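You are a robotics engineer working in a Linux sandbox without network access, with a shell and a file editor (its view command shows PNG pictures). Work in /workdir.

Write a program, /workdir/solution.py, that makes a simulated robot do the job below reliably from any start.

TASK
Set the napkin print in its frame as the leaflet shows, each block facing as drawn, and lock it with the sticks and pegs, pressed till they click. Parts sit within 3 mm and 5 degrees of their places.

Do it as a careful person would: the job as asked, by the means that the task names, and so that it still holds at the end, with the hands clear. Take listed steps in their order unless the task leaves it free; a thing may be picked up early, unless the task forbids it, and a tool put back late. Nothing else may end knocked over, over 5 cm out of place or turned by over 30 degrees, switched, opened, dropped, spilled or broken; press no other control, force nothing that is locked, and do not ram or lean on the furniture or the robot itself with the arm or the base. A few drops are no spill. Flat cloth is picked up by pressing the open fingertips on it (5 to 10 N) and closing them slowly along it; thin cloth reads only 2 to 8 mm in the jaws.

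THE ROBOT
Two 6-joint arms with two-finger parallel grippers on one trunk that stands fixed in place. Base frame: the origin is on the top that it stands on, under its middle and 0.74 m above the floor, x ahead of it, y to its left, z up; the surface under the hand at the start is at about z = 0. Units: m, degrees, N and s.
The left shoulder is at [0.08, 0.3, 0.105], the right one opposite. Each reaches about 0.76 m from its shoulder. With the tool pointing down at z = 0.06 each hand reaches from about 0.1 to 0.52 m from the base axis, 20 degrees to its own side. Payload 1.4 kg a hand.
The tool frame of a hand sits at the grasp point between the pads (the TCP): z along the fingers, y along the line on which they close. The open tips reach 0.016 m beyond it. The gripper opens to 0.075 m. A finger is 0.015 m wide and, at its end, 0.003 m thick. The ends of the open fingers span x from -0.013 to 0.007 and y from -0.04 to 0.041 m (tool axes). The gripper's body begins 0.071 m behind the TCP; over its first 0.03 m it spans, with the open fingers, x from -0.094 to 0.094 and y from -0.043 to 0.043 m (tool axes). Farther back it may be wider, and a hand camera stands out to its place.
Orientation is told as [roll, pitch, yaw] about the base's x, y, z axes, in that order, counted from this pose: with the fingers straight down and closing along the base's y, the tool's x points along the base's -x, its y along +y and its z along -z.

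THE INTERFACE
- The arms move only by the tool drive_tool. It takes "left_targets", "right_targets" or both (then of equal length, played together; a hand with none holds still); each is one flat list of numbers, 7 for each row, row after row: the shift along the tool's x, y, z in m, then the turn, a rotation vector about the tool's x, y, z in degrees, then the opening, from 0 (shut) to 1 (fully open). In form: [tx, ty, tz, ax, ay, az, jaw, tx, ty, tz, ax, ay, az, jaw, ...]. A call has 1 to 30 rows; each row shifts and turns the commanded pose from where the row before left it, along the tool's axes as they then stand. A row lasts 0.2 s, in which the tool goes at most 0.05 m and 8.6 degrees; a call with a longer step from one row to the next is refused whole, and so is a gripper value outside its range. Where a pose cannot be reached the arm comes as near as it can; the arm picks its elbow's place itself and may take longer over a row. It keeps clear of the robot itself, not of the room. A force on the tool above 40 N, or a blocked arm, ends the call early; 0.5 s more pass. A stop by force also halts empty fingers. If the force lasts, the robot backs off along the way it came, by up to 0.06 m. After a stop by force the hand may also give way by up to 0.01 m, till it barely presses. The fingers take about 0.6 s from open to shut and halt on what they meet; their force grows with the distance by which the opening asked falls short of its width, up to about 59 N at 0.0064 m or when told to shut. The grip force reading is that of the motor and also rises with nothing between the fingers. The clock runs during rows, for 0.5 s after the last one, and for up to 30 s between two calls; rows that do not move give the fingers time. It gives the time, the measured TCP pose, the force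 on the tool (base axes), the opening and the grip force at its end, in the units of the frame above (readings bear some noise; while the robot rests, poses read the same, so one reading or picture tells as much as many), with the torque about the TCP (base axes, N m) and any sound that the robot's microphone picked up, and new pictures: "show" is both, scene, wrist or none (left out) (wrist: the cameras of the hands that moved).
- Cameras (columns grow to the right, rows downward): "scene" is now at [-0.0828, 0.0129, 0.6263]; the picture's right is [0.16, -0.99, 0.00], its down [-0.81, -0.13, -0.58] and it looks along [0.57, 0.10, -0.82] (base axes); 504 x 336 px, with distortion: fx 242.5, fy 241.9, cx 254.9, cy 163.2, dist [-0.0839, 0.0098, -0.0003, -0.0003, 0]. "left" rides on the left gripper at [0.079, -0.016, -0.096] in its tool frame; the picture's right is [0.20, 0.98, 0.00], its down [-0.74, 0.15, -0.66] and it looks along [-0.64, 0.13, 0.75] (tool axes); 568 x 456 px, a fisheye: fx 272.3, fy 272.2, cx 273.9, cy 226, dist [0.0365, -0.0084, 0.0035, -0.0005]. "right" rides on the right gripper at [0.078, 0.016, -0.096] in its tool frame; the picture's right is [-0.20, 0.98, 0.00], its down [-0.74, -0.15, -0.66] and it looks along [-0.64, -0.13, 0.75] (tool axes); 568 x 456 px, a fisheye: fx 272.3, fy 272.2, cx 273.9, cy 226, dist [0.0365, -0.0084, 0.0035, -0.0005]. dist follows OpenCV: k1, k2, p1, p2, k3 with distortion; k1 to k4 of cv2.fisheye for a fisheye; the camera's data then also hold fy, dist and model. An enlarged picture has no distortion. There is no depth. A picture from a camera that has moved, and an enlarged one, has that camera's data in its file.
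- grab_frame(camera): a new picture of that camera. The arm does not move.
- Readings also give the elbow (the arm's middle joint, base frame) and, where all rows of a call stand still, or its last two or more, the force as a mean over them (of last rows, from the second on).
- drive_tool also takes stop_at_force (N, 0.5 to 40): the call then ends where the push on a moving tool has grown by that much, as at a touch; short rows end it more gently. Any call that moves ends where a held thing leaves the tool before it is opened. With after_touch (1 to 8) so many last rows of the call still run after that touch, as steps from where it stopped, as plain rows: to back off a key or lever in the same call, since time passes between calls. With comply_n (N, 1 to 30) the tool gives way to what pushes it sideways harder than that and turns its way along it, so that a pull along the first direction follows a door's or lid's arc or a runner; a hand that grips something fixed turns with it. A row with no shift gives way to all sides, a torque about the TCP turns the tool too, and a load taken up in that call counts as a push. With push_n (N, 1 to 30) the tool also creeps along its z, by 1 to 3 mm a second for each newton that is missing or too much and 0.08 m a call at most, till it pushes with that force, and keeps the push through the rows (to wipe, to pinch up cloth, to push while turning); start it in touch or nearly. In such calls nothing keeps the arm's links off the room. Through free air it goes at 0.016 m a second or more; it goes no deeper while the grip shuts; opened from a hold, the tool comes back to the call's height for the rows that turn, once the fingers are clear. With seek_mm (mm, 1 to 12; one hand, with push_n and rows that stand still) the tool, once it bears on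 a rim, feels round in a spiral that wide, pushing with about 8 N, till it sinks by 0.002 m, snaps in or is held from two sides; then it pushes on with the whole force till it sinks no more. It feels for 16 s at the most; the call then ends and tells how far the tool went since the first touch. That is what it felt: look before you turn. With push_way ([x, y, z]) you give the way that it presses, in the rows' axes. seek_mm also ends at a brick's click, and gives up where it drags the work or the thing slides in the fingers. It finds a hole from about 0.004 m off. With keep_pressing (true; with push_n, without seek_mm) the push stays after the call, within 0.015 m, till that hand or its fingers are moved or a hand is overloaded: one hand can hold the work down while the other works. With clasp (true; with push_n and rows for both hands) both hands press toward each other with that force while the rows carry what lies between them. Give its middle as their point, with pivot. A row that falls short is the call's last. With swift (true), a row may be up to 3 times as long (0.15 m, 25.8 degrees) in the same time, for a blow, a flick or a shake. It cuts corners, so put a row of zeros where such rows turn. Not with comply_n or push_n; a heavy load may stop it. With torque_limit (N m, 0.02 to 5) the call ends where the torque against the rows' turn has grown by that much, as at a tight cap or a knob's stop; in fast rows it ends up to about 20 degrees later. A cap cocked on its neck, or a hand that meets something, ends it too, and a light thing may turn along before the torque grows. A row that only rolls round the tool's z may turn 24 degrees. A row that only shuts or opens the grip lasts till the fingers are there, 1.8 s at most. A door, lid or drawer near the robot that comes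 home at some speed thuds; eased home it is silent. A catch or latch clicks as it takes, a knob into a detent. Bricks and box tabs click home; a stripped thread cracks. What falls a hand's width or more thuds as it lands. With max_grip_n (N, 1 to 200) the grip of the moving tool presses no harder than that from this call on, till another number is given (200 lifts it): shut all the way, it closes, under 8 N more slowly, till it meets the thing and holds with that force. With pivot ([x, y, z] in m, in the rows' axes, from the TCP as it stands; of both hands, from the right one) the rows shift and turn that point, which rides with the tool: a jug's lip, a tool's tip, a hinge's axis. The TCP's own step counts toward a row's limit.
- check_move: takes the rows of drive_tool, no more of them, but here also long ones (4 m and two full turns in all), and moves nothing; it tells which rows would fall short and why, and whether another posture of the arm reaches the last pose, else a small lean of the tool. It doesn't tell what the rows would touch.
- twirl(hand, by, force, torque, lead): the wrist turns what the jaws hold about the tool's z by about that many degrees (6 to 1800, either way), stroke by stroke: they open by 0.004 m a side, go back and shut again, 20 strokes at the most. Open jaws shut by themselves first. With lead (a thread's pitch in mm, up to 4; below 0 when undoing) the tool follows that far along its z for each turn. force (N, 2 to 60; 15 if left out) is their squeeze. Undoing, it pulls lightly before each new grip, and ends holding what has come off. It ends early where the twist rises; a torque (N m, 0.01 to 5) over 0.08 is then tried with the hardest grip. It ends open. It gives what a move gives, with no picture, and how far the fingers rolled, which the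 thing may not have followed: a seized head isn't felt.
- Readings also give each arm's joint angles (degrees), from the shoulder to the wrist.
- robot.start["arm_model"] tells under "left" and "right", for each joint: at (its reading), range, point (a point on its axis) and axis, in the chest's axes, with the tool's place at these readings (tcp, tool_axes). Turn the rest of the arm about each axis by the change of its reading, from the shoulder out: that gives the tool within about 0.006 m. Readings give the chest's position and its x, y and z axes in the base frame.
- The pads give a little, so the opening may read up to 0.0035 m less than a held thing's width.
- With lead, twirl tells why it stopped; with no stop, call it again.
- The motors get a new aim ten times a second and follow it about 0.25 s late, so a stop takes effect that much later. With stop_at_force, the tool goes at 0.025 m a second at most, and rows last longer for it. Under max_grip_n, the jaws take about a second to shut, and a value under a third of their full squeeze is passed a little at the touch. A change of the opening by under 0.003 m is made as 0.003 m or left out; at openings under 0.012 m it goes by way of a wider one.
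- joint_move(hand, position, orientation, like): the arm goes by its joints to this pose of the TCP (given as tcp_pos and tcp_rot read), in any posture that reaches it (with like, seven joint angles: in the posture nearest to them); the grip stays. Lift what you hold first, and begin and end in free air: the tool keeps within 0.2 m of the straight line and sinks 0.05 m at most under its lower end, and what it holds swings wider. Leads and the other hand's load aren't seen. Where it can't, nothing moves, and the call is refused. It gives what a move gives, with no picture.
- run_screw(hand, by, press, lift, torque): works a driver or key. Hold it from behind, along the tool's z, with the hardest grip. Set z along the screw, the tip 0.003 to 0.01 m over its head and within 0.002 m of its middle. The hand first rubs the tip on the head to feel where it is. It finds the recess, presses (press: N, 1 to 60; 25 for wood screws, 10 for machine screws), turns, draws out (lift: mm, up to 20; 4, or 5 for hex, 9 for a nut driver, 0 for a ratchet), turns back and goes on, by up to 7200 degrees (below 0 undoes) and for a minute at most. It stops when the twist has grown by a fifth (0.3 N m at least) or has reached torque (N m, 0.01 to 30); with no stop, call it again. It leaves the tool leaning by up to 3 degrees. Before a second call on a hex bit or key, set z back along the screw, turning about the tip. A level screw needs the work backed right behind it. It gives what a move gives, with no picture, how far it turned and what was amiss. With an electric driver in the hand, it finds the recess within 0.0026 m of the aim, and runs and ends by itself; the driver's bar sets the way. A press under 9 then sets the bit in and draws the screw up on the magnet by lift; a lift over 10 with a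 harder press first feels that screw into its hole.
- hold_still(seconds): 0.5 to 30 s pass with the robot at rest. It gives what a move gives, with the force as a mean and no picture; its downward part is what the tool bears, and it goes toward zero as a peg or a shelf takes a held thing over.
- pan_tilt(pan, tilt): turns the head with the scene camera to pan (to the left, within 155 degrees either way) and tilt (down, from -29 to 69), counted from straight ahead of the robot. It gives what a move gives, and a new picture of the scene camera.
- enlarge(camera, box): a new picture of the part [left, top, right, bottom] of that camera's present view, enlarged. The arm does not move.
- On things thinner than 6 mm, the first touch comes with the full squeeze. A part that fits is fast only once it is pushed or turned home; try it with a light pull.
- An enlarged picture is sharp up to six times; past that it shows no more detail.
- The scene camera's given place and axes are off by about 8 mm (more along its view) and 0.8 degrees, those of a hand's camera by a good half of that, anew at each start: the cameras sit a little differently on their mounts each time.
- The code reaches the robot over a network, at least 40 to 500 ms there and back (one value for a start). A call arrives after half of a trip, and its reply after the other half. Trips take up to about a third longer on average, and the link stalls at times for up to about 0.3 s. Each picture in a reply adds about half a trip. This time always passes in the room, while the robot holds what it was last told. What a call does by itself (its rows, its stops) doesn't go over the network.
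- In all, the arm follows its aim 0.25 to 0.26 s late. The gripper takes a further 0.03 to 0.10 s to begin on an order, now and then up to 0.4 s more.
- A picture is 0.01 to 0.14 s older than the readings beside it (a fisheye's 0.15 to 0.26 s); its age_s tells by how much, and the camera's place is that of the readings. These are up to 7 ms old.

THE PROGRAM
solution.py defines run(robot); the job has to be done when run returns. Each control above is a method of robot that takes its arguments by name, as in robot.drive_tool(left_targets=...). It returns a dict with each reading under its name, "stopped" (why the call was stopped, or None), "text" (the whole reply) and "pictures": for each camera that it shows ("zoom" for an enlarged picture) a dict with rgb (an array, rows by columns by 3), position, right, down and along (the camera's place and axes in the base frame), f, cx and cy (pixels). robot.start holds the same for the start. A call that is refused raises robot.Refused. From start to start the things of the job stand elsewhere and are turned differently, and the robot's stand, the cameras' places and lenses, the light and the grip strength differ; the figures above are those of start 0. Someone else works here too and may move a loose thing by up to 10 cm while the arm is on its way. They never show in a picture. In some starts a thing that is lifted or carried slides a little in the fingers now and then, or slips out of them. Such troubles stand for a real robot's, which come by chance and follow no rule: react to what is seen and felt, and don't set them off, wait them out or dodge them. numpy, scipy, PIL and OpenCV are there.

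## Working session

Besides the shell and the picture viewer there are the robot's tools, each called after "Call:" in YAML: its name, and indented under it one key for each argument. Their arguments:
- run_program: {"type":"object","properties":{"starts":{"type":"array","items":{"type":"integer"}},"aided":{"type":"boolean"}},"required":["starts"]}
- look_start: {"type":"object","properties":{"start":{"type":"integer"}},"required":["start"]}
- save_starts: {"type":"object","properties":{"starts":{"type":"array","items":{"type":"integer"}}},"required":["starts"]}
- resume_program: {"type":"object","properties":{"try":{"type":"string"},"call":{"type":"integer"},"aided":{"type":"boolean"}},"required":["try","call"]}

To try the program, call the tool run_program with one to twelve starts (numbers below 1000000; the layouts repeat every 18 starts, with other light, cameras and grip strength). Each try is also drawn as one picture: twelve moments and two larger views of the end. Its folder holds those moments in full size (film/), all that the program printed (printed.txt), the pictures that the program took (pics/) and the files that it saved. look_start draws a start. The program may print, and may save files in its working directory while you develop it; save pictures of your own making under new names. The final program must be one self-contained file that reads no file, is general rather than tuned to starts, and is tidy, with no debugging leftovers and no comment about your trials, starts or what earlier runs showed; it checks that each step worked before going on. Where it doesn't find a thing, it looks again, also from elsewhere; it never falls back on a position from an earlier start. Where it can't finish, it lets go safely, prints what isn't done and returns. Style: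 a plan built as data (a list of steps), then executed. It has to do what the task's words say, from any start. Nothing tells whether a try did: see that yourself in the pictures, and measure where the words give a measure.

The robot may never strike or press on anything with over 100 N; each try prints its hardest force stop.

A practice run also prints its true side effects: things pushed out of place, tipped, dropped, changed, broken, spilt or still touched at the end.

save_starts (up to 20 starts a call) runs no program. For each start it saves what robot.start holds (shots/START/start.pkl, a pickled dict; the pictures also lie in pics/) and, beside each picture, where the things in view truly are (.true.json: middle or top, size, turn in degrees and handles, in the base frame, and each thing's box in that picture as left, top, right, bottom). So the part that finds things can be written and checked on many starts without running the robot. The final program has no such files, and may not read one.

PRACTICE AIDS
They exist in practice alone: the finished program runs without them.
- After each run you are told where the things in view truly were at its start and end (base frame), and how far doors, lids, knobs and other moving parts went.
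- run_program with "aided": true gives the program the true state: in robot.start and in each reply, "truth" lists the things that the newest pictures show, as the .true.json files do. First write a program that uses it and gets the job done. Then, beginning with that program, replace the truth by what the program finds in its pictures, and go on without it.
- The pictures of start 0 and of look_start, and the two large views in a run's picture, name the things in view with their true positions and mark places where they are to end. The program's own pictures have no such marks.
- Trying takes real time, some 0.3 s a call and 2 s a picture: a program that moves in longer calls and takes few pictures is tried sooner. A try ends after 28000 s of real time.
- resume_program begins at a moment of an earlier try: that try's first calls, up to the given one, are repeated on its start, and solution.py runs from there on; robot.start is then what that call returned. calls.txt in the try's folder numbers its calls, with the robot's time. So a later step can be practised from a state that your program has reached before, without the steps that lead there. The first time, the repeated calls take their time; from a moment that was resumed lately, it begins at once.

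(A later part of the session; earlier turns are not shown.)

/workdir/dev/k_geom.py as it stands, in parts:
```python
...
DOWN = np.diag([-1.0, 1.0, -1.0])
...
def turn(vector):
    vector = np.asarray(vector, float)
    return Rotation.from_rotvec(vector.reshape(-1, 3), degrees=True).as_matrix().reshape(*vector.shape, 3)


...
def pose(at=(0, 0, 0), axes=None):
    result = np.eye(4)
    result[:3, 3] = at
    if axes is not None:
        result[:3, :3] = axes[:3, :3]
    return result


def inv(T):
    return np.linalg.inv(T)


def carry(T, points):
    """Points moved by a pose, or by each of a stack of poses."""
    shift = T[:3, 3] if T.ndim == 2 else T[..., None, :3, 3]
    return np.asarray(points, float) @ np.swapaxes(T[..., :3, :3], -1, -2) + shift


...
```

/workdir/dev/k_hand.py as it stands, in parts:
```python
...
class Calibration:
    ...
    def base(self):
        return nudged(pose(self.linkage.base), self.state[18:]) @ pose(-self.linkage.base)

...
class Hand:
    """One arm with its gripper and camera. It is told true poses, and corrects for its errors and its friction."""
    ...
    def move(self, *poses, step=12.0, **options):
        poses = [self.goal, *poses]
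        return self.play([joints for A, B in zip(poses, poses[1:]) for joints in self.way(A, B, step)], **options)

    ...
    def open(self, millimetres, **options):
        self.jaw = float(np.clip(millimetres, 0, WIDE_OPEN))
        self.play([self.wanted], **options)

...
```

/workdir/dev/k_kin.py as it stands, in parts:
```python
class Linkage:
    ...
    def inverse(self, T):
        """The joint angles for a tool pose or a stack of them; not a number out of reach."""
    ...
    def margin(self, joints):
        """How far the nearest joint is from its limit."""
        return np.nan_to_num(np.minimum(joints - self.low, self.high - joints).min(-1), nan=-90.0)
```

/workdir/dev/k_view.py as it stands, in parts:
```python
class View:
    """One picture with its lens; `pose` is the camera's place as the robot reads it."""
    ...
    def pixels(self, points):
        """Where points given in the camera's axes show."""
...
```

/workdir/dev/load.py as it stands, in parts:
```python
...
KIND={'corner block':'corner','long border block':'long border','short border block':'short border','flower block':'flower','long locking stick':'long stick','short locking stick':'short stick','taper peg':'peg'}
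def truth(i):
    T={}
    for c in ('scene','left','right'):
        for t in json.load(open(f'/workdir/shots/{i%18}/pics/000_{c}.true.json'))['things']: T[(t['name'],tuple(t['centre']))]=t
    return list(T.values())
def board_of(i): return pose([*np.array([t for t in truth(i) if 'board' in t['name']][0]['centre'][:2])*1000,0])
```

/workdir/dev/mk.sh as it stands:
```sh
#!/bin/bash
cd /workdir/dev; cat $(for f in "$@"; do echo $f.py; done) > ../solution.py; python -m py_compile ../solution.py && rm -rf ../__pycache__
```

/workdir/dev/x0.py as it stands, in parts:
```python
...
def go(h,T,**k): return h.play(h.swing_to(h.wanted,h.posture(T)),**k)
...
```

```bash
cd /workdir; cat dev/k_world.py dev/k_steps.py
```

```text
@dataclass(eq=False)
class Part:
    kind: str
    pose: np.ndarray
    step: "Step" = None

    @property
    def shape(self):
        return SHAPES[self.kind]

    def solids(self):
        return [solid.moved(self.pose) for solid in self.shape.solids]


@dataclass
class Glance:
    """A picture with the true pose of its camera."""
    view: View
    camera: np.ndarray
    hand: Hand = None
    match: float = 0.0


class World:
    """What is known of the board and the things on it."""

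    def __init__(self, board):
        self.board, self.frame = board, board @ FRAME_ON_BOARD
        self.parts = []
        self.fixtures = [box((-300, -900, -30), (900, 900, 0)), post(0, 0, 48, 700), post(60, 300, 65, 150), post(60, -300, 65, 150)]
        self.fixtures += [solid.moved(T) for shape, T in self.landmarks() for solid in shape.solids]

    def landmarks(self):
        return [(BOARD, self.board), (FRAME, self.frame)]

    def obstacles(self, but=None):
        return self.fixtures + [solid for part in self.parts if part is not but for solid in part.solids()]

    def ground(self, point):
        """The height of the top under a point."""
        on_board = carry(inv(self.board), point)[:2]
        if np.all(np.abs(carry(inv(self.frame), point)[:2]) < FRAME_INNER):
            return BOARD_TOP + FLOOR
        if np.all((on_board > RACK_LOW[:2]) & (on_board < RACK_HIGH[:2])):
            return RACK_HIGH[2]
        return BOARD_TOP if np.all(np.abs(on_board) < BOARD_HALF) else 0.0

    def rested(self, kind, T):
        """The nearest pose in which a part lies plainly on the top under it."""
        if kind == "peg":
            return pose((*T[:2, 3], self.ground(T[:3, 3])), turn(heading(T[:3, 2]) * Z)) @ PEG_LYING
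        face = nearest_axis(T[2, :3])
        height = self.ground(T[:3, 3]) + abs(SHAPES[kind].half @ face)
        return pose((*T[:2, 3], height), turn(swing(T[:3, :3] @ face, Z)) @ T[:3, :3])

    def screens(self, glance, but=(), landmarks=True):
        """The solids, in a camera's axes, that may hide something from it."""
        hand, back = glance.hand, inv(glance.camera)
        if hand and hand.held:
            hand.held.pose = glance.camera @ inv(hand.mount) @ hand.grip
        result = [(solid.moved(back), 0.5) for part in self.parts if part not in but for solid in part.solids()]
        if landmarks:
            result += [(solid.moved(back @ T), -0.5) for shape, T in self.landmarks() for solid in shape.solids]
        if hand:
            result += [(solid.moved(inv(hand.mount)), 0.8) for solid in finger_solids(round(hand.width))]
        return result

    def glance(self, hand):
        """Takes a picture with a hand's camera and corrects the arm by the board and the frame in it."""
        glance = Glance(hand.picture(), hand.tool @ hand.mount, hand)
        view, tool, screens = glance.view, hand.tool, self.screens(glance, landmarks=False)
        origin = pose(tool[:3, 3])
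        group = Group([(shape, inv(origin) @ T) for shape, T in self.landmarks()])
        expected = inv(glance.camera) @ origin
        axes = np.kron(np.eye(2), glance.camera[:3, :3])
        doubt = hand.calibration.doubt(hand.joints)
        prior = axes.T @ inv(doubt) @ axes
        found = fit(view, group, expected, prior, screens, (8, 4, 3))
        if found.match < 0.55 or np.trace(doubt[:3, :3]) > 25:
            start = slide_to_edges(view, group, expected, screens, 51)
            found = max(found, fit(view, group, start, prior, screens, (12, 8, 5, 3), expected), key=lambda s: s.match)
        if found.match > 0.45:
            seen = origin @ inv(found.pose) @ inv(hand.mount)
            hand.calibration.learn(hand.joints, seen, axes @ found.information @ axes.T)
            glance.camera, glance.match = hand.tool @ hand.mount, found.match
        return glance

    def locate(self, glance, part, T, millimetres, degrees, reaches=(10, 5, 3), axes=np.eye(3), anchor=None):
        """Fits a part in a picture, starting from the pose T, which may be off by so much along and about `axes`."""
        back = inv(glance.camera)
        found = fit(glance.view, part.shape, back @ T, spread(millimetres, degrees, back[:3, :3] @ axes),
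                    self.screens(glance, [part]), reaches, None if anchor is None else back @ anchor)
        found.pose = glance.camera @ found.pose
        return found

    def examine(self, glance, part):
        """Looks for a part near its last known pose; returns how well it was seen."""
        found = self.locate(glance, part, part.pose, (3, 3, 1.5), (3, 3, 5))
        if found.match < 0.6:
            back = inv(glance.camera)
            start = glance.camera @ slide_to_edges(glance.view, part.shape, back @ part.pose, self.screens(glance, [part]),
                                                   27, range(-20, 21, 5), (1,))
            found = max(found, self.locate(glance, part, start, (4, 4, 3), (5, 5, 6)), key=lambda s: s.match)
        flat = self.rested(part.kind, found.pose)
        if apart(flat, tidied(part.kind, found.pose))[0] < 3 and angle(flat[2, :3], tidied(part.kind, found.pose)[2, :3]) < 7:
            resting = self.locate(glance, part, flat, (3, 3, 0.4), (0.3, 0.3, 5), (5, 3))
            if resting.match > found.match - 0.04:
                found = resting
        if found.match > SEEN:
            part.pose = tidied(part.kind, found.pose)
        return found.match


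SEEN = 0.4


def tidied(kind, T):
    """Of the poses in which a part looks the same, the one by which it is known."""
    if kind == "peg":
        return pose(T[:3, 3], turn(heading(T[:3, 2]) * Z) @ turn(angle(T[:3, 2], Z) * Y))
    if "stick" in kind and T[2, 2] < -0.7:
        return T @ pose(axes=turn(180 * X))
    return T


def find_fingers(hand):
    """Measures where a hand's camera sits, from its open fingers seen against the bare table."""
    nominal, outline = inv(hand.mount), finger_outline(round(hand.width))
    whole = hand.picture()
    start = pose(slide_to_edges(whole, outline, nominal, reach=18, spins=(0,))[:3, 3], nominal)
    middle = whole.pixels(carry(nominal, (0, 0, -4)))
    found = fit(hand.picture([*middle - 105, *middle + 105]), outline, start, spread(4, 0.4), (), (12, 8, 5, 3), nominal)
    if found.match > 0.55:
        hand.mount = inv(found.pose)
    return found.match


@dataclass(frozen=True)
class Step:
    """One part's place in the frame's axes, and the ways in which it is pushed home."""
    name: str
    kind: str
    x: float
    y: float
    yaw: float = 0.0

    @property
    def pose(self):
        height = 16.5 if self.kind == "peg" else SHAPES[self.kind].half[2]
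        return pose((self.x, self.y, FLOOR + height), turn(self.yaw * Z))


# The leaflet, row by row from the far side; the print is packed into the frame's far left corner.
PLAN = [
    Step("far left corner", "corner", 49.5, 73.5, -90),
    Step("far border", "long border", 49.5, 13.5, -90),
    Step("far right corner", "corner", 49.5, -46.5, 180),
    Step("left border", "short border", 13.5, 73.5, 0),
    Step("flower", "flower", 13.5, 13.5, -90),
    Step("right border", "short border", 13.5, -46.5, 180),
    Step("near left corner", "corner", -22.5, 73.5, 0),
    Step("near border", "long border", -22.5, 13.5, 90),
    Step("near right corner", "corner", -22.5, -46.5, 90),
    Step("short stick", "short stick", 13.5, -63.5, 0),
    Step("long stick", "long stick", -39.5, 0, 90),
    Step("near peg", "peg", *HOLES[0, :2]),
    Step("right peg", "peg", *HOLES[1, :2]),
]
```

```bash
cd /workdir; cat dev/k_plan.py
```

```text
def clearance(points, solids, far=12.0):
    """How near each set of points comes to any of the solids, up to `far`."""
    result, flat = np.full(len(points), far), points.reshape(-1, 3)
    owner = np.repeat(np.arange(len(points)), points.shape[1])
    order = np.argsort(flat[:, 2])
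    flat, owner = flat[order], owner[order]
    least, most = flat.min(0), flat.max(0)
    for solid in solids:
        low, high = solid.corners.min(0) - far, solid.corners.max(0) + far
        if np.all(low < most) and np.all(high > least):
            below = flat[:np.searchsorted(flat[:, 2], high[2])]
            near = np.flatnonzero(np.all((below > low) & (below < high), 1))
            np.minimum.at(result, owner[near], solid.distance(flat[near]))
    return result


def room_for(tools, openings, solids):
    points = np.array([gripper_points(round(opening)) for opening in openings])
    return clearance(points @ tools[:, :3, :3].transpose(0, 2, 1) + tools[:, None, :3, 3], solids)


def reach_cost(hand, tools, rise=18):
    """What it costs a hand to take these poses, coming from above; infinite where it cannot."""
    stack = np.array([tools, tools])
    stack[1, ..., 2, 3] += rise
    margin = hand.linkage.margin(hand.calibration.joints_for(stack, hand.linkage.at)).min(0)
    lean = np.degrees(np.arccos(np.clip(-tools[..., 2, 2], -1, 1)))
    return np.where(margin > 3, 0.5 * (lean / 30) ** 2 + 0.04 * np.maximum(12 - margin, 0), np.inf)


@functools.cache
def grasps_of(kind):
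    """The ways to hold a part: tool poses in its axes, the widths between the pads, and what each costs."""
    shape, found = SHAPES[kind], []
    if kind == "peg":
        faces, middles, depths = [Y], [(16 * Z, 0)], [(4, 0)]
    else:
        faces = [axis for axis in (X, Y, Z) if shape.half @ axis < 30]
        middles = [(0 * X, 0)] + [(way * (shape.half[0] - 13) * X, 1) for way in (1, -1) if shape.half[0] > 30]
        depths = [(4.5, 0), (2, 0.1), (0, 0.2), (-2, 0.5)]
    for face, sign, lean in itertools.product(faces, (1, -1), range(0, 360, 15)):
        approach, width = turn(face * lean) @ np.roll(face, 1), 2 * shape.half @ face
        axes = np.column_stack([np.cross(sign * face, approach), sign * face, approach])
        for (middle, off_centre), (depth, shallow) in itertools.product(middles, depths):
            grasp = pose(middle + (depth - TIP) * approach, axes)
            if clearance(carry(grasp, gripper_points(round(width + 2)))[None], shape.solids)[0] > 0:
                found.append((grasp, width, off_centre + shallow))
    return [np.array(column) for column in zip(*found)]


@dataclass
class Drop:
    """Where a part is let go, and where it then rests; `rest` is None at the part's final place."""
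    release: np.ndarray
    rest: int = None
    cost: float = 0.0


@dataclass
class Hop:
    """One carry of a part by one hand."""
    hand: Hand
    grasp: np.ndarray
    width: float
    release: np.ndarray
    rest: np.ndarray
    cost: float


class Route:
    """Finds the cheapest chain of carries that brings a part to its place, by way of free spots on the board."""

    CARRY, PICK_GAP, RELEASE_GAP = 2.0, 11.0, 4.0

    def __init__(self, world, hands, part, goals):
        self.world, self.hands, self.part = world, hands, part
        self.grasps, self.widths, self.costs = grasps_of(part.kind)
        self.solids = world.obstacles(but=part)
        self.rests, self.drops = [part.pose], list(goals)

    def first_hop(self):
        hop = self.search()
        if hop is None or hop.cost > 2 * self.CARRY + 1:
            self.add_stages()
            hop = self.search()
        return hop

    def add_stages(self):
        shape, present = self.part.shape, self.part.pose[2, :3]
        others = [solid for solid in self.solids if solid.corners[:, 2].max() > BOARD_TOP + 1]
        outline = np.linspace(shape.corners, shape.corners * [-1, 1, 1], 9).reshape(-1, 3)
        for lying, tilts in resting_ways(self.part.kind, present):
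            spots = self.edge_spots() if tilts and shape.half[0] > 30 else self.free_spots(others)
            rests = [self.world.board @ pose((x, y, BOARD_TOP), turn(yaw * Z)) @ lying for x, y, yaw in spots]
            for rest, room in zip(rests, clearance(carry(np.array(rests), outline), others)):
                if room >= 12:
                    self.rests.append(rest)
                    for tilt in [0 * X] + tilts:
                        release = rest @ pose(axes=turn(tilt))
                        release = shifted(release, (BOARD_TOP - carry(release, shape.corners)[:, 2].min()) * Z)
                        self.drops.append(Drop(release, len(self.rests) - 1, np.linalg.norm(tilt) / 50))

    def free_spots(self, others):
        """Places on the felt, well apart and near the middle between the arms, each with many headings."""
        grid = np.array(list(itertools.product(range(-105, 106, 15), range(-360, 361, 15), [BOARD_TOP + 5])))
        at, reach = carry(self.world.board, grid), min(self.part.shape.half[0], 15)
        room = clearance(at[:, None], others, 70.0) - reach
        spots = []
        for index in np.argsort(np.abs(at[:, 1]) + 0.5 * np.abs(at[:, 0] - 260) - 2 * room):
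            if room[index] > 20 and all(math.dist(grid[index], spot) > 65 for spot in spots):
                spots.append(grid[index])
        return [(x, y, yaw) for x, y, _ in spots[:9] for yaw in range(0, 360, 30)]

    def edge_spots(self):
        """Places where a long part's end juts out over the board's edge, so that a finger fits under it."""
        x, y = BOARD_HALF + 29 - self.part.shape.half[0]
        return ([(-x, along, yaw) for along in range(-360, 361, 30) for yaw in (0, 180)]
                + [(along, side * y, yaw) for along in range(-120, 121, 30) for side in (1, -1) for yaw in (90, -90)])

    def rough_costs(self, poses):
        """For each hand, grasp and pose of the part: the cost as far as the reach and the table decide it."""
        tools = np.array(poses) @ self.grasps[:, None]
        result = np.full((len(self.hands), *tools.shape[:2]), np.inf)
        fair = tools[..., 2, 2] < -0.25
        fair[fair] = carry(tools[fair], np.vstack([solid.corners for solid in HAND_BODY]))[..., 2].min(1) > 1
        for costs, hand in zip(result, self.hands):
            costs[fair] = reach_cost(hand, tools[fair])
        return result

    def refine(self, costs, place, gap):
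        """Adds to the costs of holding the part at one pose what the lack of room there costs."""
        open_to = np.flatnonzero(np.isfinite(costs).any(0))
        room = room_for(place @ self.grasps[open_to], self.widths[open_to] + gap, self.solids)
        costs[:, open_to] += np.where(room > 0.9, 0.15 * np.maximum(3.5 - room, 0), np.inf)

    def search(self):
        take, leave = self.rough_costs(self.rests), self.rough_costs([drop.release for drop in self.drops])
        take += self.costs[:, None] + self.CARRY
        leads_to = np.array([-1 if drop.rest is None else drop.rest for drop in self.drops])
        extra, refined = np.array([drop.cost for drop in self.drops]), set()
        while True:
            to_go, choices = np.full(len(self.rests), np.inf), []
            for _ in range(3):
                after = leave + (extra + np.append(to_go, 0)[leads_to])
                total = (take + after.min(-1)[..., None]).reshape(-1, len(self.rests))
                to_go = total.min(0)
                choices.insert(0, (total.argmin(0), after.argmin(-1).ravel()))
            if not np.isfinite(to_go[0]):
                return None
            rest, hops, known = 0, [], len(refined)
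            for holds, drops in choices:
                drop = drops[holds[rest]]
                hops.append((*divmod(holds[rest], len(self.grasps)), self.drops[drop]))
                for key, costs, place, gap in ((("take", rest), take[..., rest], self.rests[rest], self.PICK_GAP),
                                               (("leave", drop), leave[..., drop], self.drops[drop].release, self.RELEASE_GAP)):
                    if key not in refined and np.isfinite(costs).any():
                        refined.add(key)
                        self.refine(costs, place, gap)
                if (rest := leads_to[drop]) < 0:
                    break
            if len(refined) == known:
                hand, grasp, drop = hops[0]
                return Hop(self.hands[hand], self.grasps[grasp], self.widths[grasp], drop.release,
                           None if drop.rest is None else self.rests[drop.rest], to_go[0])


def resting_ways(kind, up):
    """How a part may be laid down on the way: its poses on a top, each with the tilts from which it falls into it."""
    if kind == "peg":
        return [(PEG_LYING, [])]
    half, top = SHAPES[kind].half, nearest_axis(up)
    ways = [(top, [])]
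    if top[2] < 1:
        tilts = [way * 20 * axis for way in (1, -1) for axis in ((X,) if half[0] > 30 else (X, Y))]
        ways += [(face, tilts) for face in ([Z, -Z] if "stick" in kind else [Z] if top[2] == 0 else [Y, -Y])]
    return [(pose(abs(half @ face) * Z, turn(180 * X if face[2] < 0 else swing(face, Z))), tilts) for face, tilts in ways]
```

```bash
cd /workdir; cat dev/k_job.py dev/x0.py dev/e6.py dev/e7.py dev/load.py
```

```text
class Job:
    """The skills, from carrying one part to setting the whole print."""

    OVERHEAD = 70.0

    def __init__(self, robot, world):
        self.robot, self.world = robot, world
        self.hands = [Hand(robot, "left"), Hand(robot, "right")]
        self.busy = list(self.hands)

    # Getting about.

    def outline(self, hand):
        points = gripper_points(round(hand.jaw if hand.held is None else hand.width))
        return points if hand.held is None else np.vstack([points, carry(hand.grip, hand.held.shape.corners)])

    def raised(self, hand, T, height=OVERHEAD):
        return shifted(T, max(0, height - carry(T, self.outline(hand))[:, 2].min()) * Z)

    def travel(self, hand, T, tremble=False):
        """Brings a hand to T: up, over everything that lies about, and down again."""
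        for other in [other for other in self.busy if other is not hand]:
            self.busy.remove(other)
            self.park(other)
        self.busy = [hand]
        self.fly(hand, T, tremble)

    def fly(self, hand, T, tremble=False):
        obstacles, ways = self.world.obstacles(but=hand.held), []
        for height, tucked in ((self.OVERHEAD, False), (self.OVERHEAD + 40, False), (self.OVERHEAD, True)):
            up = hand.way(hand.goal, self.raised(hand, hand.goal, height), 14)
            over = self.raised(hand, T, height)
            down = [hand.posture(over)] + hand.way(over, T, 14)
            stops = [up[-1], *[hand.tucked(end) for end in (up[-1], down[0]) if tucked], down[0]]
            across = [joints for a, b in zip(stops, stops[1:]) for joints in hand.swing_to(a, b)]
            tools = np.array([hand.calibration.tool(joints) for joints in across])
            ways.append((clearance(carry(tools, self.outline(hand)), obstacles).min(), up + across + down))
            if ways[-1][0] > 8:
                break
        if hand.play(max(ways, key=lambda way: way[0])[1], tremble):
            raise Trouble(f"the {hand.side} arm was stopped on its way")

    def park(self, hand):
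        outward = turn(math.copysign(75, hand.linkage.base[1]) * Z)
        self.fly(hand, pose(hand.linkage.base + outward @ (300, 0, 130), outward @ DOWN))

    # Taking and leaving.

    def pick(self, part, hop):
        """Takes a part as planned; returns False if it turns out to lie otherwise than thought."""
        hand, planned = hop.hand, part.pose
        hand.jaw = WIDE_OPEN
        self.travel(hand, part.pose @ hop.grasp @ pose(-50 * Z))
        for back, opening in ((50, hop.width + 24), (22, hop.width + Route.PICK_GAP)):
            if self.world.examine(self.world.glance(hand), part) < SEEN:
                raise Trouble(f"the {part.kind} is not where it was")
            distance, rotation = apart(part.pose, planned)
            if distance > 6 or rotation > 8:
                return False
            hand.jaw = min(opening, WIDE_OPEN)
            if back > 30:
                hand.settle(part.pose @ hop.grasp @ pose(-22 * Z))
        hand.settle(part.pose @ hop.grasp)
        hand.open(0, max_grip_n=40)
        if not hop.width - 4.5 < hand.width < hop.width + 2:
            raise Trouble(f"the grip on the {part.kind} reads {hand.width:.1f} mm")
        expected = inv(hop.grasp)
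        hand.held, hand.grip = part, pose((inv(hand.tool) @ part.pose)[:3, 3] * [1, 0, 1] + expected[1, 3] * Y, expected)
        return True

    def check_grip(self, hand):
        """Looks at the frame and at the part in the fingers, and corrects both the arm and the grip by that."""
        glance, part = self.world.glance(hand), hand.held
        tool = glance.camera @ inv(hand.mount)
        found = self.world.locate(glance, part, tool @ hand.grip, (2.5, 0.4, 2.5), (0.8, 4, 0.8), axes=tool[:3, :3])
        if found.match < SEEN:
            raise Trouble(f"the {part.kind} has slipped")
        hand.grip, part.pose = inv(tool) @ found.pose, found.pose
        return found.match

    def let_go(self, hand, width, away):
        part = hand.held
        part.pose = self.world.rested(part.kind, hand.tool @ hand.grip)
        hand.held = None
        hand.open(width + Route.RELEASE_GAP)
        hand.move(shifted(hand.goal, away), step=8)

    def put_down(self, hop):
        hand, part = hop.hand, hop.hand.held
        self.travel(hand, shifted(hop.release, 20 * Z) @ inv(hand.grip))
        self.check_grip(hand)
        hand.settle(shifted(hop.release, 1 * Z) @ inv(hand.grip))
        hand.move(shifted(hop.release, -1.5 * Z) @ inv(hand.grip), step=2)
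        hand.held, part.pose = None, hop.rest
        hand.open(hop.width + 5)
        hand.open(hop.width + 14)
        hand.move(hand.goal @ pose(-45 * Z), step=8)
        self.world.examine(self.world.glance(hand), part)

    # Setting parts in the frame.

    def packed(self, step):
        """A part's place as the parts already set allow it, and for each axis whether one of them borders on it."""
        T, half = step.pose, np.abs(step.pose[:3, :3]) @ SHAPES[step.kind].half
        bordered = [False, False]
        for part in self.world.parts:
            if part.step not in (None, step) and part.kind != "peg":
                due, now = (carry(P, part.shape.corners) for P in (part.step.pose, inv(self.world.frame) @ part.pose))
                for axis in (0, 1):
                    beyond, beside = due.min(0) - step.pose[:3, 3] - half, np.abs(due.mean(0) - step.pose[:3, 3]) - half - np.ptp(due, axis=0) / 2
                    if abs(beyond[axis]) < 2 and beside[1 - axis] < 2:
                        T[axis, 3] = min(T[axis, 3], now[:, axis].min() - half[axis])
                        bordered[axis] = True
        return T, bordered

    def goals(self, step):
        if step.kind == "peg":
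            return [Drop(self.world.frame @ step.pose @ pose(axes=turn(yaw * Z))) for yaw in range(0, 360, 15)]
        place = self.packed(step)[0]
        same = [np.eye(3)] + [turn(180 * axis) for axis in (X, Y, Z) if "stick" in step.kind]
        gaps = {"long stick": [(8, 0)], "short stick": [(0, 8)]}.get(step.kind, [(0, 0), (8, 0), (0, 8)])
        return [Drop(self.world.frame @ shifted(place, (-x, -y, 0)) @ pose(axes=R), None, (x + y) / 10)
                for x, y in gaps for R in same]

    def set_block(self, step, hop):
        hand, part, frame = hop.hand, hop.hand.held, self.world.frame
        place = self.packed(step)[0]
        free = np.abs((inv(frame) @ hop.release)[:2, 3] - place[:2, 3]) < 4
        slide = frame[:3, :2] @ (free * (step.kind != "long stick"))
        entry = shifted(hop.release, -3.5 * slide)
        if step.kind == "long stick":
            entry = turned(shifted(entry, -4 * frame[:3, 1] + 8 * Z), -5 * frame[:3, 0])
        self.travel(hand, shifted(entry, 29 * Z) @ inv(hand.grip), tremble=True)
        self.check_grip(hand)
        hand.settle(shifted(entry, 27 * Z) @ inv(hand.grip))
        hand.settle(shifted(entry, 2 * Z) @ inv(hand.grip))
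        self.check_grip(hand)
        print("   low", difference(part.pose, shifted(entry, 2 * Z)))
        if step.kind == "long stick":
            path = [shifted(entry, 1.5 * Z + 8 * frame[:3, 1]), shifted(hop.release, 3 * frame[:3, 1] + Z),
                    shifted(hop.release, 2 * frame[:3, 1] - 2 * Z), shifted(hop.release, -2 * Z)]
        else:
            path = [shifted(entry, 1.2 * Z), shifted(hop.release, 1.2 * Z + 2.5 * slide), shifted(hop.release, -1.5 * Z + slide)]
        hand.move(*[T @ inv(hand.grip) for T in path], step=2)
        self.let_go(hand, hop.width, 30 * Z)
        part.step = step
        self.world.examine(self.world.glance(hand), part)
        return hand

    def misfit(self, part):
        """How far a part set in the frame is from its place: x, y, z and the angle."""
        now, due = inv(self.world.frame) @ part.pose, part.step.pose
        rotation = apart(now, due)[1]
        if "stick" in part.kind:
            rotation = min(apart(now, due @ pose(axes=R))[1] for R in [np.eye(3), *turn(180 * np.eye(3))])
        return np.append(now[:3, 3] - due[:3, 3], rotation)

    def push(self, part, axis, force=2.0):
        """Pushes a part home along one of the frame's axes with the shut fingertips."""
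        frame, way = self.world.frame, self.world.frame[:3, axis]
        across = np.cross(Z, way)
        half = np.abs(part.step.pose[axis, :3]) @ part.shape.half
        rear = (carry(part.pose, part.shape.corners) @ way).min()
        touch = part.pose[:3, 3] * [1, 1, 0] + (rear - 3 - part.pose[:3, 3] @ way) * way
        if part.kind == "long stick":
            touch += 13 * frame[:3, 1]
        home = (frame @ part.step.pose)[:3, 3] @ way - half - 3
        options = []
        for height, side, roll, lean in itertools.product((5, 11.5), (1, -1), (12, 22), range(-30, 31, 10)):
            axes = turn(-roll * across) @ turn(lean * way) @ np.column_stack([side * across, side * way, -Z])
            tip = touch + (BOARD_TOP + FLOOR + height + 6 * abs(math.sin(math.radians(lean)))) * Z
            options.append((pose(tip - 3 * way - TIP * axes[:, 2], axes), height / 20))
        tools, costs = (np.array(column) for column in zip(*options))
        room = room_for(tools, np.zeros(len(tools)), self.world.obstacles())
        costs = [reach_cost(hand, tools) + np.where(room > 1.5, costs, np.inf) + 0.5 * (hand not in self.busy) for hand in self.hands]
        which, best = np.unravel_index(np.argmin(costs), np.shape(costs))
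        if not np.isfinite(costs[which][best]):
            raise Trouble(f"no hand can push the {part.step.name}")
        hand, start = self.hands[which], tools[best]
        hand.jaw = 0.0
        self.travel(hand, shifted(start, 24 * Z), tremble=True)
        self.world.glance(hand)
        hand.settle(start)
        end = shifted(start, (home - touch @ way + 3) * way)
        path = hand.way(hand.goal, end, 2)
        extra = hand.give(force * way, TIP * Z)
        hand.play(path + [path[-1] + share * extra for share in (0.25, 0.5, 0.75, 1, 1, 1)])
        print("   push", hand.side, best, difference(hand.tool, end), hand.force)
        back = hand.posture(shifted(hand.tool, -2 * way))
        hand.play(hand.swing_to(hand.wanted, back, 6))
        hand.move(shifted(hand.goal, 30 * Z - 3 * way), step=8)
        return hand


import pickle, time
np.set_printoptions(suppress=True,precision=2,linewidth=170)
KIND={'corner block':'corner','long border block':'long border','short border block':'short border','flower block':'flower','long locking stick':'long stick','short locking stick':'short stick','taper peg':'peg'}
def tool(at,yaw=0,pitch=0,roll=0): return pose(at,turn(yaw*Z)@turn(-pitch*Y)@turn(roll*X)@DOWN)
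def go(h,T,**k): return h.play(h.swing_to(h.wanted,h.posture(T)),**k)
def world_of(things):
    b=[t for t in things if 'board' in t['name']][0]
    W=World(pose([b['centre'][0]*1000,b['centre'][1]*1000,0]));seen=set()
    for t in things:
        if t['name'] in KIND and tuple(t['centre']) not in seen:
            seen.add(tuple(t['centre']));R=turn(t['yaw']*Z)
            if 'peg' in t['name']: R=R@turn(t['tilt']*Y)
            W.parts.append(Part(KIND[t['name']],pose(np.array(t['centre'])*1000,R)))
    return W
NP=[0]
def show(W,g,name=None,parts=None):
    im=cv2.resize(g.view.rgb,None,fx=2,fy=2,interpolation=cv2.INTER_CUBIC);back=inv(g.camera)
    items=[(s,T,(0,255,0),W.screens(g,landmarks=False)) for s,T in W.landmarks()]+[(p.shape,p.pose,(0,255,255),W.screens(g,[p])) for p in (W.parts if parts is None else parts)]
    for shape,T,col,sc in items:
        rows,_=visible_edges(g.view,shape,back@T,sc)
        for u in g.view.pixels(carry(back@T,rows[:,POINT])): cv2.circle(im,tuple(np.rint(((u+.5)*2-.5)*16).astype(int)),12,col,-1,cv2.LINE_AA,4)
    NP[0]+=1;cv2.imwrite(f'v{NP[0]:03d}_{name or ""}.jpg',im[...,::-1])
def calibrate(W,h,say=False):
    s=1 if h.side=='left' else -1;c=W.frame[:3,3]*[1,1,0]
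    go(h,tool([150,s*200,110],-s*70));go(h,tool([120,s*140,50],-s*100));print('fingers',find_fingers(h))
    go(h,tool([150,s*200,110],-s*70))
    b=h.linkage.base;u=unit(c-b);a=heading(u);d=min(np.linalg.norm(c-b),380)
    for r,side,z,yaw,pitch,roll in ((d-30,0,110,0,10,0),(d,0,80,80,0,0),(d,0,80,-80,0,0),(d-60,0,80,0,35,0),(d-20,50,80,0,0,30),(d-20,-50,80,20,0,-30)):
        go(h,tool(b+u*r+np.cross(Z,u)*side+z*Z,a+yaw,pitch,roll));t0=h.tool;g=W.glance(h)
        print('cal',round(g.match,2),difference(h.tool,t0),np.sqrt(np.diag(h.calibration.doubt(h.joints))))
        if say: show(W,g)
    print(h.calibration.state.reshape(4,6))
def park(h):
    s=1 if h.side=='left' else -1
    go(h,tool(h.linkage.base+turn(s*80*Z)@X*330+130*Z,s*80))
def spy(J):
    W=J.world;g0=W.glance;ex=W.examine;cg=J.check_grip
    def glance(h):
        t0=h.tool;g=g0(h);W.last=g;print('    glance',h.side,'t',h.reply['time'],round(g.match,2),difference(h.tool,t0));return g
    def examine(g,p):
        T=p.pose;m=ex(g,p);print('    examine',p.kind,round(m,2),difference(p.pose,T),'v',NP[0]+1);show(W,g,p.kind[:5]);return m
    def check(h):
        T=h.grip
        try: m=cg(h);print('    grip',round(m,2),difference(h.grip,T),'w',h.width,'v',NP[0]+1)
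        finally: show(W,W.last,'grip')
    W.glance=glance;W.examine=examine;J.check_grip=check
def run(robot):
    W=world_of(robot.start['truth']);J=Job(robot,W);L,R=J.hands
    park(R);calibrate(W,L);park(L);calibrate(W,R);J.busy=[R];spy(J)
    for step in PLAN[:11]:
        part=None
        for attempt in range(5):
            t=time.process_time();goals=J.goals(step)
            hops=[(Route(W,J.hands,p,goals).first_hop(),p) for p in ([part] if part else W.parts) if p.kind==step.kind and p.step is None]
            hop,part=min([x for x in hops if x[0]],key=lambda x:x[0].cost)
            T=part.pose@hop.grasp
            print(step.name,hop.hand.side,'cost',round(hop.cost,2),'from',part.pose[:3,3],'lean',round(angle(T[:3,2],-Z)),'tip',carry(T,TIP*Z)[2].round(1),'to',(inv(W.frame)@hop.release)[:3,3],'final' if hop.rest is None else 'stage','plan s',round(time.process_time()-t,1))
            if not J.pick(part,hop): continue
            if hop.rest is not None: J.put_down(hop);continue
            h=J.set_block(step,hop);print('  misfit',J.misfit(part))
            for axis in (0,1):
                if J.misfit(part)[axis]<-2.2 and not (axis==1 and step.kind=='long stick'):
                    h=J.push(part,axis,4 if 'stick' in step.kind else 2);part.pose=shifted(part.pose,-J.misfit(part)[axis]*np.eye(3)[axis]);W.examine(W.glance(h),part);print('  misfit',J.misfit(part))
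            break
    for h in J.hands: J.park(h)
    pickle.dump([(p.kind,p.pose) for p in W.parts],open('parts.pkl','wb'))
def run(robot):
    L,R=Hand(robot,'left'),Hand(robot,'right')
    for h in (L,R):
        o=turn(math.copysign(85,h.linkage.base[1])*Z);go(h,pose(h.linkage.base+o@(300,0,130),o@DOWN))
    full=robot.pan_tilt(pan=0,tilt=58)['pictures']['scene'];v=View(full)
    px=v.pixels(carry(inv(v.pose),[(x,y,0) for x in (50,570) for y in (-600,0,600)]));print(px.round())
    top=px[:,1].min()-8;tiles=[]
    for r in range(3):
        for c in range(4):
            b=[c*124+2,round(top+r*72),c*124+130,round(top+r*72)+85]
            if r==2 and c in(0,3): continue
            tiles.append(robot.enlarge(camera='scene',box=b)['pictures']['zoom'])
    pickle.dump(dict(full=full,tiles=tiles,start={k:v for k,v in robot.start.items() if k!='pictures'}),open('survey.pkl','wb'))
import os
for f in os.environ.get('PARTS','k_geom k_kin k_view k_edges k_shapes').split()+['draw']: exec(open(f'/workdir/dev/{f}.py').read())
from PIL import Image
def pic(path):
    d=json.load(open(path+'.json'));d['rgb']=np.array(Image.open(path+'.png').convert('RGB'));return d
KIND={'corner block':'corner','long border block':'long border','short border block':'short border','flower block':'flower','long locking stick':'long stick','short locking stick':'short stick','taper peg':'peg'}
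def truth(i):
    T={}
    for c in ('scene','left','right'):
        for t in json.load(open(f'/workdir/shots/{i%18}/pics/000_{c}.true.json'))['things']: T[(t['name'],tuple(t['centre']))]=t
    return list(T.values())
def board_of(i): return pose([*np.array([t for t in truth(i) if 'board' in t['name']][0]['centre'][:2])*1000,0])
```

```bash
cd /workdir; cat dev/draw.py dev/mont.py; cat /tmp/p.py; ls runs; ls runs/011_start111 runs/011_start111/pics; cat shots/2/pics/000_scene.true.json | head -c 3000
```

```text
import sys; sys.path.insert(0,'/workdir/dev')
from mont import mont
import pickle, json, glob, time
np.set_printoptions(suppress=True,precision=2,linewidth=170)
def draw(view,items,scale=2,screens=(),img=None):
    im=cv2.resize(view.rgb,None,fx=scale,fy=scale,interpolation=cv2.INTER_CUBIC) if img is None else img
    for shape,T,col in items:
        rows,_=visible_edges(view,shape,T,screens)
        for u in view.pixels(carry(T,rows[:,POINT])):
            cv2.circle(im,tuple(np.rint(((u+.5)*scale-.5)*16).astype(int)),16,col,-1,cv2.LINE_AA,4)
    return im
def ortho(view,T,lo,hi,res=.2,z=0):
    xs=np.arange(lo[0],hi[0],res);ys=np.arange(hi[1],lo[1],-res)
    g=np.stack([*np.meshgrid(xs,ys),np.full((len(ys),len(xs)),z)],-1)
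    return view.sample(view.pixels(carry(T,g)),view.rgb)
def grid(im,lo,hi,res,step=10):
    im=im.copy()
    for x in np.arange(np.ceil(lo[0]/step)*step,hi[0],step):
        c=int(round((x-lo[0])/res)); im[:,c]=im[:,c]*.5+np.array([127,0,127]); cv2.putText(im,'%g'%x,(c+2,10),0,.35,(255,255,255))
    for y in np.arange(np.ceil(lo[1]/step)*step,hi[1],step):
        c=min(int(round((hi[1]-y)/res)),len(im)-1); im[c]=im[c]*.5+np.array([127,0,127]); cv2.putText(im,'%g'%y,(2,c-2),0,.35,(255,255,255))
    return im
class Sh:
    def __init__(s,rows,solids=()): s.rows=rows;s.solids=solids
    def edges(s,eye): return s.rows
def bundle(make,params,shots,iters=4,free=None,prior=None,reach=3,sig=3.,screens=None):
    """shots: list of [view,T]; make(**params)->shape whose edges(eye) keep their count"""
    free=free or list(params); params=dict(params)
    for it in range(iters):
        sh=make(**params); n=len(free); H=np.eye(n)/sig**2; g=np.zeros(n); ms=[]
        for k,s in enumerate(shots):
            v=s[0]; P=spread(30,10) if prior is None else prior; sc=screens[k] if screens else ()
            f=fit(v,sh,s[1],P,sc,reaches=(reach,3)); s[1]=T=f.pose; ms.append(f.match)
            eye=inv(T)[:3,3]; all_=sh.edges(eye)
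            tag=Sh(np.column_stack([all_,np.arange(len(all_))]),sh.solids)
            rows,_=visible_edges(v,tag,T,sc); idx=rows[:,-1].astype(int)
            at,nrm,off,st=find_edges(v,rows,T,reach)
            m=st/(1+(off/(.5*reach))**2)**2; b=m.argmax(1); i=np.arange(len(rows)); w=m[i,b]*rows[:,WEIGHT]; r=off[i,b]
            A=edge_slopes(v,carry(T,rows[:,POINT]),T[:3,3],nrm)
            B=np.stack([((v.pixels(carry(T,make(**{**params,p:params[p]+.002}).edges(eye)[idx][:,POINT]))-at)*nrm).sum(1)/.002 for p in free],1)
            AA=np.linalg.inv((A*w[:,None]).T@A+P); BA=(B*w[:,None]).T@A
            H+=(B*w[:,None]).T@B-BA@AA@BA.T; g+=B.T@(w*r)-BA@AA@(A.T@(w*r))
        d=np.linalg.solve(H,g)
        for p,x in zip(free,d): params[p]+=x
    print({p:(round(float(params[p]),2),round(float(s),2)) for p,s in zip(free,np.sqrt(np.diag(np.linalg.inv(H))))},np.round(ms,2))
    return params
import sys
from PIL import Image, ImageDraw
def mont(fs,out,cols=3,scale=1):
    ims=[Image.open(f).convert('RGB') if isinstance(f,str) else Image.fromarray(f) for f in fs]
    w=int(max(i.width for i in ims)*scale);h=int(max(i.height for i in ims)*scale)
    cols=min(cols,len(ims))
    W=Image.new('RGB',(w*cols,h*((len(ims)+cols-1)//cols)))
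    for k,i in enumerate(ims):
        i=i.resize((int(i.width*scale),int(i.height*scale)),Image.LANCZOS)
        if isinstance(fs[k],str): ImageDraw.Draw(i).text((2,2),fs[k].split('/')[-1],fill=(255,255,0))
        W.paste(i,((k%cols)*w,(k//cols)*h))
    W.save(out)
if __name__=='__main__':
    mont(sys.argv[3:],'/workdir/pics/m.png',int(sys.argv[1]),float(sys.argv[2]))
import os;os.environ['PARTS']='k_geom k_kin k_view k_edges k_shapes k_hand k_world k_plan k_steps k_job x0'
exec(open('/workdir/dev/load.py').read())
class Rb: pass
for i in map(int,sys.argv[1:]):
    rb=Rb();rb.start=pickle.load(open(f'shots/{i}/start.pkl','rb'))
    W=world_of(truth(i));J=Job(rb,W)
    for p in W.parts: p.pose=W.rested(p.kind,p.pose)
    print('layout',i,W.board[:2,3],len(W.parts))
    for step in PLAN:
        part=None
        for attempt in range(5):
            t=time.process_time();goals=J.goals(step)
            hops=[(Route(W,J.hands,p,goals).first_hop(),p) for p in ([part] if part else W.parts) if p.kind==step.kind and p.step is None]
            hops=[x for x in hops if x[0]]
            if not hops: print(step.name,'NONE');break
            hop,part=min(hops,key=lambda x:x[0].cost);T=part.pose@hop.grasp
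            print(step.name,hop.hand.side,'cost',round(hop.cost,2),'from',part.pose[:3,3],'lean',round(angle(T[:3,2],-Z)),round(angle((hop.release@hop.grasp)[:3,2],-Z)),'tip',carry(T,TIP*Z)[2].round(1),'to',(inv(W.frame)@hop.release)[:3,3],'final' if hop.rest is None else 'stage','s',round(time.process_time()-t,1))
            if hop.rest is None: part.pose=W.frame@step.pose;part.step=step;break
            part.pose=tidied(part.kind,hop.rest)
002_start0
003_start1
003_start20
003_start3
003_start41
004_start0
005_start0
006_start0
007_start13
007_start27
007_start50
008_start0
009_start0
009_start13
010_start0
011_start110
011_start111
runs/011_start111:
calls.txt
film
film.png
pics
printed.txt
solution.py
survey.pkl

runs/011_start111/pics:
000_left.json
000_left.png
000_right.json
000_right.png
000_scene.json
000_scene.png
004_scene.json
004_scene.png
005_zoom.json
005_zoom.png
006_zoom.json
006_zoom.png
007_zoom.json
007_zoom.png
008_zoom.json
008_zoom.png
009_zoom.json
009_zoom.png
010_zoom.json
010_zoom.png
011_zoom.json
011_zoom.png
012_zoom.json
012_zoom.png
013_zoom.json
013_zoom.png
014_zoom.json
014_zoom.png
{"time_s": 0.0, "things": [{"name": "corner block", "centre": [0.172, 0.145, 0.015], "size": [0.024, 0.024, 0.023], "yaw": 115.0, "tilt": 25, "foot_top_z": [0.0, 0.031], "box": [237, 204, 247, 213]}, {"name": "corner block", "centre": [0.166, 0.256, 0.012], "size": [0.024, 0.024, 0.023], "yaw": 29.0, "tilt": 90, "foot_top_z": [0.0, 0.024], "box": [196, 193, 207, 205]}, {"name": "corner block", "centre": [0.243, 0.398, 0.021], "size": [0.024, 0.024, 0.023], "yaw": 7.0, "tilt": 0, "foot_top_z": [0.009, 0.032]}, {"name": "corner block", "centre": [0.33, 0.207, 0.021], "size": [0.024, 0.024, 0.023], "yaw": -63.0, "tilt": 0, "foot_top_z": [0.009, 0.032], "box":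 [235, 148, 244, 159]}, {"name": "long border block", "centre": [0.399, 0.233, 0.021], "size": [0.096, 0.024, 0.023], "yaw": 116.0, "tilt": 0, "foot_top_z": [0.009, 0.032], "box": [223, 128, 255, 142]}, {"name": "long border block", "centre": [0.308, 0.285, 0.021], "size": [0.096, 0.024, 0.023], "yaw": -54.0, "tilt": 0, "foot_top_z": [0.009, 0.032], "box": [194, 144, 229, 163]}, {"name": "short border block", "centre": [0.276, -0.131, 0.021], "size": [0.048, 0.024, 0.023], "yaw": -155.0, "tilt": 0, "foot_top_z": [0.009, 0.032], "box": [347, 190, 364, 212]}, {"name": "short border block", "centre": [0.33, -0.115, 0.021], "size": [0.048, 0.024, 0.023], "yaw": -90.0, "tilt": 0, "foot_top_z": [0.009, 0.032], "box": [341, 175, 361, 190]}, {"name": "flower block", "centre": [0.428, -0.162, 0.021], "size": [0.096, 0.048, 0.023], "yaw": 73.0, "tilt": 0, "foot_top_z": [0.009, 0.032], "box": [351, 143, 390, 174]}, {"name": "long locking stick", "centre": [0.494, 0.049, 0.005], "size": [0.17, 0.01, 0.018], "yaw": -94.0, "tilt": 90, "foot_top_z": [0.0, 0.01], "box": [278, 119, 330, 139]}, {"name": "short locking stick", "centre": [0.303, -0.244, 0.018], "size": [0.095, 0.01, 0.018], "yaw": 158.0, "tilt": 0, "foot_top_z": [0.009, 0.027], "box": [388, 188, 408, 218]}, {"name": "taper peg", "centre": [0.223, -0.191, 0.017], "size": [0.021, 0.021, 0.047], "yaw": -142.0, "tilt": 80, "foot_top_z": [0.001, 0.033], "box": [366, 218, 386, 231]}, {"name": "taper peg", "centre": [0.346, -0.168, 0.017], "size": [0.021, 0.021, 0.047], "yaw": -160.0, "tilt": 80, "foot_top_z": [0.001, 0.033], "box": [362, 174, 379, 189]}, {"name": "printing parts board", "centre": [0.325, 0.05, 0.011], "size": [0.8, 0.27, 0.021], "yaw": -90.0, "tilt": 0, "foot_top_z": [0.0, 0.021], "box": [171, 111, 441, 261]}, {"name":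 "printing frame", "centre": [0.29, 0.05, 0.019], "size": [0.191, 0.143, 0.019], "yaw": -90.0, "tilt": 0, "foot_top_z": [0.009, 0.028], "box": [247, 149, 328, 213]}, {"name": "printing leaflet", "centre": [0.629, -0.025, 0.133], "size": [0.42, 0.193, 0.265], "yaw": -84.0, "tilt": 0, "foot_top_z": [0.0, 0.265], "box": [267, 16, 432, 136]}]}
```

View /workdir/start0/pics/000_scene.png

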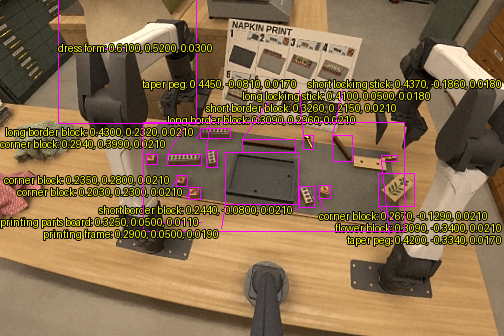

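```bash
cd /workdir; cat > /tmp/l.py <<'E'
import os;os.environ['PARTS']='k_geom k_kin k_view k_edges k_shapes k_hand'
exec(open('/workdir/dev/load.py').read())
for i in range(18):
    T=truth(i);b=board_of(i)[:3,3];s=pickle.load(open(f'shots/{i}/start.pkl','rb'))
    o=[(t['name'][:5],(np.array(t['centre'])*1000-b).round().astype(int).tolist(),t['yaw']) for t in T if t['name'] not in KIND and 'board' not in t['name'] and 'frame' not in t['name']]
    odd=[(KIND[t['name']],(np.array(t['centre'])*1000).round().astype(int).tolist(),t['tilt']) for t in T if t['name'] in KIND and (t['foot_top_z'][0]<0.008 or t['tilt']>3) and not ('peg' in t['name'] and abs(t['centre'][2]-.017)<.002)]
    print(i,b[:2],sum(t['name'] in KIND for t in T),o,odd)
class Rb: pass
rb=Rb();rb.start=s;h=Hand(rb,'left');print(h.linkage.base,h.linkage.low,h.linkage.high)
for r in (150,180,200,250):
  for z in (110,150,200):
    j=h.linkage.inverse(pose(h.linkage.base+(r,0,z),DOWN));print(r,z,j,h.linkage.margin(j))
E
python /tmp/l.py
```

```text
0 [325.  50.] 13 [('dress', [285, 470, 30], 80.0)] []
1 [325. 100.] 13 [('print', [316, -50, 133], -85.0)] [('corner', [170, 19, 12], 90), ('short stick', [474, -267, 16], 10)]
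2 [325.  50.] 13 [('print', [304, -75, 133], -84.0)] [('corner', [172, 145, 15], 25), ('corner', [166, 256, 12], 90), ('long stick', [494, 49, 5], 90)]
3 [325. 100.] 13 [('print', [302, -56, 133], -80.0)] [('corner', [183, 165, 18], 34), ('corner', [485, 300, 12], 90), ('short stick', [319, -317, 5], 90), ('peg', [465, -213, 13], 64), ('peg', [422, -345, 8], 80)]
4 [325. 100.] 13 [('print', [283, -35, 133], -86.0)] [('corner', [175, 88, 15], 27), ('corner', [175, 332, 16], 22), ('short stick', [308, -312, 16], 9)]
5 [325. 100.] 13 [('print', [318, -58, 133], -86.0)] [('corner', [84, 44, 12], 0), ('peg', [467, -35, 13], 64), ('peg', [391, -334, 8], 80)]
6 [275. 100.] 13 [('print', [318, 9, 133], -102.0)] [('corner', [94, 15, 12], 0), ('short stick', [428, -246, 16], 8)]
7 [325. 100.] 13 [('print', [315, -71, 133], -86.0)] [('corner', [161, 168, 12], 90), ('corner', [484, 220, 12], 90), ('short stick', [399, -340, 14], 6), ('peg', [466, -215, 13], 64)]
8 [275.  50.] 13 [('print', [312, -8, 133], -84.0)] [('corner', [133, 166, 18], 35), ('corner', [118, 300, 12], 90), ('peg', [379, -232, 22], 98), ('peg', [436, -281, 8], 80)]
9 [325.   0.] 13 [('print', [299, -62, 133], -87.0), ('dress', [285, 470, 30], 80.0)] [('peg', [463, -259, 14], 101)]
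10 [325. 100.] 13 [('print', [301, -36, 133], -101.0)] [('corner', [163, 200, 12], 90), ('corner', [154, 315, 12], 0), ('corner', [489, 304, 12], 90), ('short stick', [435, -314, 15], 13), ('peg', [467, -91, 14], 99)]
11 [325.   0.] 13 [('print', [274, -62, 133], -90.0), ('dress', [285, 470, 30], 80.0)] [('corner', [155, 159, 12], 0), ('peg', [409, -428, 8], 80)]
12 [325. -50.] 13 [('dress', [285, 470, 30], 80.0)] [('corner', [142, 68, 12], 0), ('corner', [488, 76, 12], 90), ('short stick', [368, -510, 9], 0), ('peg', [459, -210, 15], 104)]
13 [325.   0.] 13 [('dress', [285, 470, 30], 80.0)] [('peg', [501, -467, 8], 80)]
14 [325. 100.] 13 [('print', [283, -29, 133], -84.0)] [('peg', [393, -324, 8], 80)]
15 [325. 100.] 13 [('print', [311, -4, 133], -77.0)] [('corner', [169, 91, 12], 0), ('flower', [163, -128, 17], 8), ('short stick', [359, -325, 5], 90), ('peg', [360, -239, 24], 102)]
16 [325. 100.] 13 [('print', [294, -11, 133], -93.0)] [('corner', [151, 138, 12], 0)]
17 [ 325. -100.] 13 [('print', [279, -79, 133], -88.0)] [('corner', [146, 17, 12], 0), ('long border', [127, 144, 12], 0)]
[ 60.  300.2   0. ] [-148.  -88.    2.  -88.    2. -118.] [173. 118. 175.  88. 178. 118.]
150 110 [  0.01 -17.2  122.52  74.68  90.     0.01] 13.318535850829505
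150 150 [  0.01 -16.75 113.09  83.65  90.     0.01] 4.350904014868263
150 200 [  0.01 -14.32  99.7   94.62  90.     0.01] -6.6201285838182
180 110 [  0.01 -10.43 117.44  72.99  90.     0.01] 15.014739416805156
180 150 [  0.01 -10.23 108.18  82.05  90.     0.01] 5.953365053927428
180 200 [ 0.01 -8.08 94.79 93.29 90.    0.01] -5.286444766116347
200 110 [  0.01  -6.   113.67  72.32  90.     0.01] 15.678669752051064
200 150 [  0.01  -5.91 104.49  81.41  90.     0.01] 6.59248376084895
200 200 [ 0.01 -3.85 91.04 92.8  90.    0.01] -4.804961789456456
250 110 [  0.     4.87 102.92  72.21  90.     0.01] 15.792870523901172
250 150 [ 0.    4.95 93.73 81.31 90.    0.01] 6.6894005321323675
250 200 [ 0.    7.11 79.74 93.14 90.    0.01] -5.143725519923521
```

```bash
cd /workdir; cat > dev/e7.py <<'E'
def run(robot):
    L,R=Hand(robot,'left'),Hand(robot,'right')
    for h in (L,R):
        h.move(pose(h.linkage.base+(190,0,130),DOWN),step=30)
        o=turn(math.copysign(95,h.linkage.base[1])*Z);go(h,pose(h.linkage.base+o@(190,0,130),o@DOWN))
    full=robot.pan_tilt(pan=0,tilt=58)['pictures']['scene'];v=View(full)
    px=v.pixels(carry(inv(v.pose),[(x,y,0) for x in (50,570) for y in (-600,0,600)]))
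    top=px[:,1].min()-8;tiles=[]
    for r in range(2):
        for c in range(4):
            b=[c*120+8,round(top+r*78),c*120+136,round(top+r*78)+85]
            tiles.append(robot.enlarge(camera='scene',box=b)['pictures']['zoom'])
    pickle.dump(dict(full=full,tiles=tiles,start={k:v for k,v in robot.start.items() if k!='pictures'}),open('survey.pkl','wb'))
E
dev/mk.sh k_geom k_kin k_view k_edges k_shapes k_hand k_world k_plan k_steps k_job x0 e7
```

```text
(no output)
```

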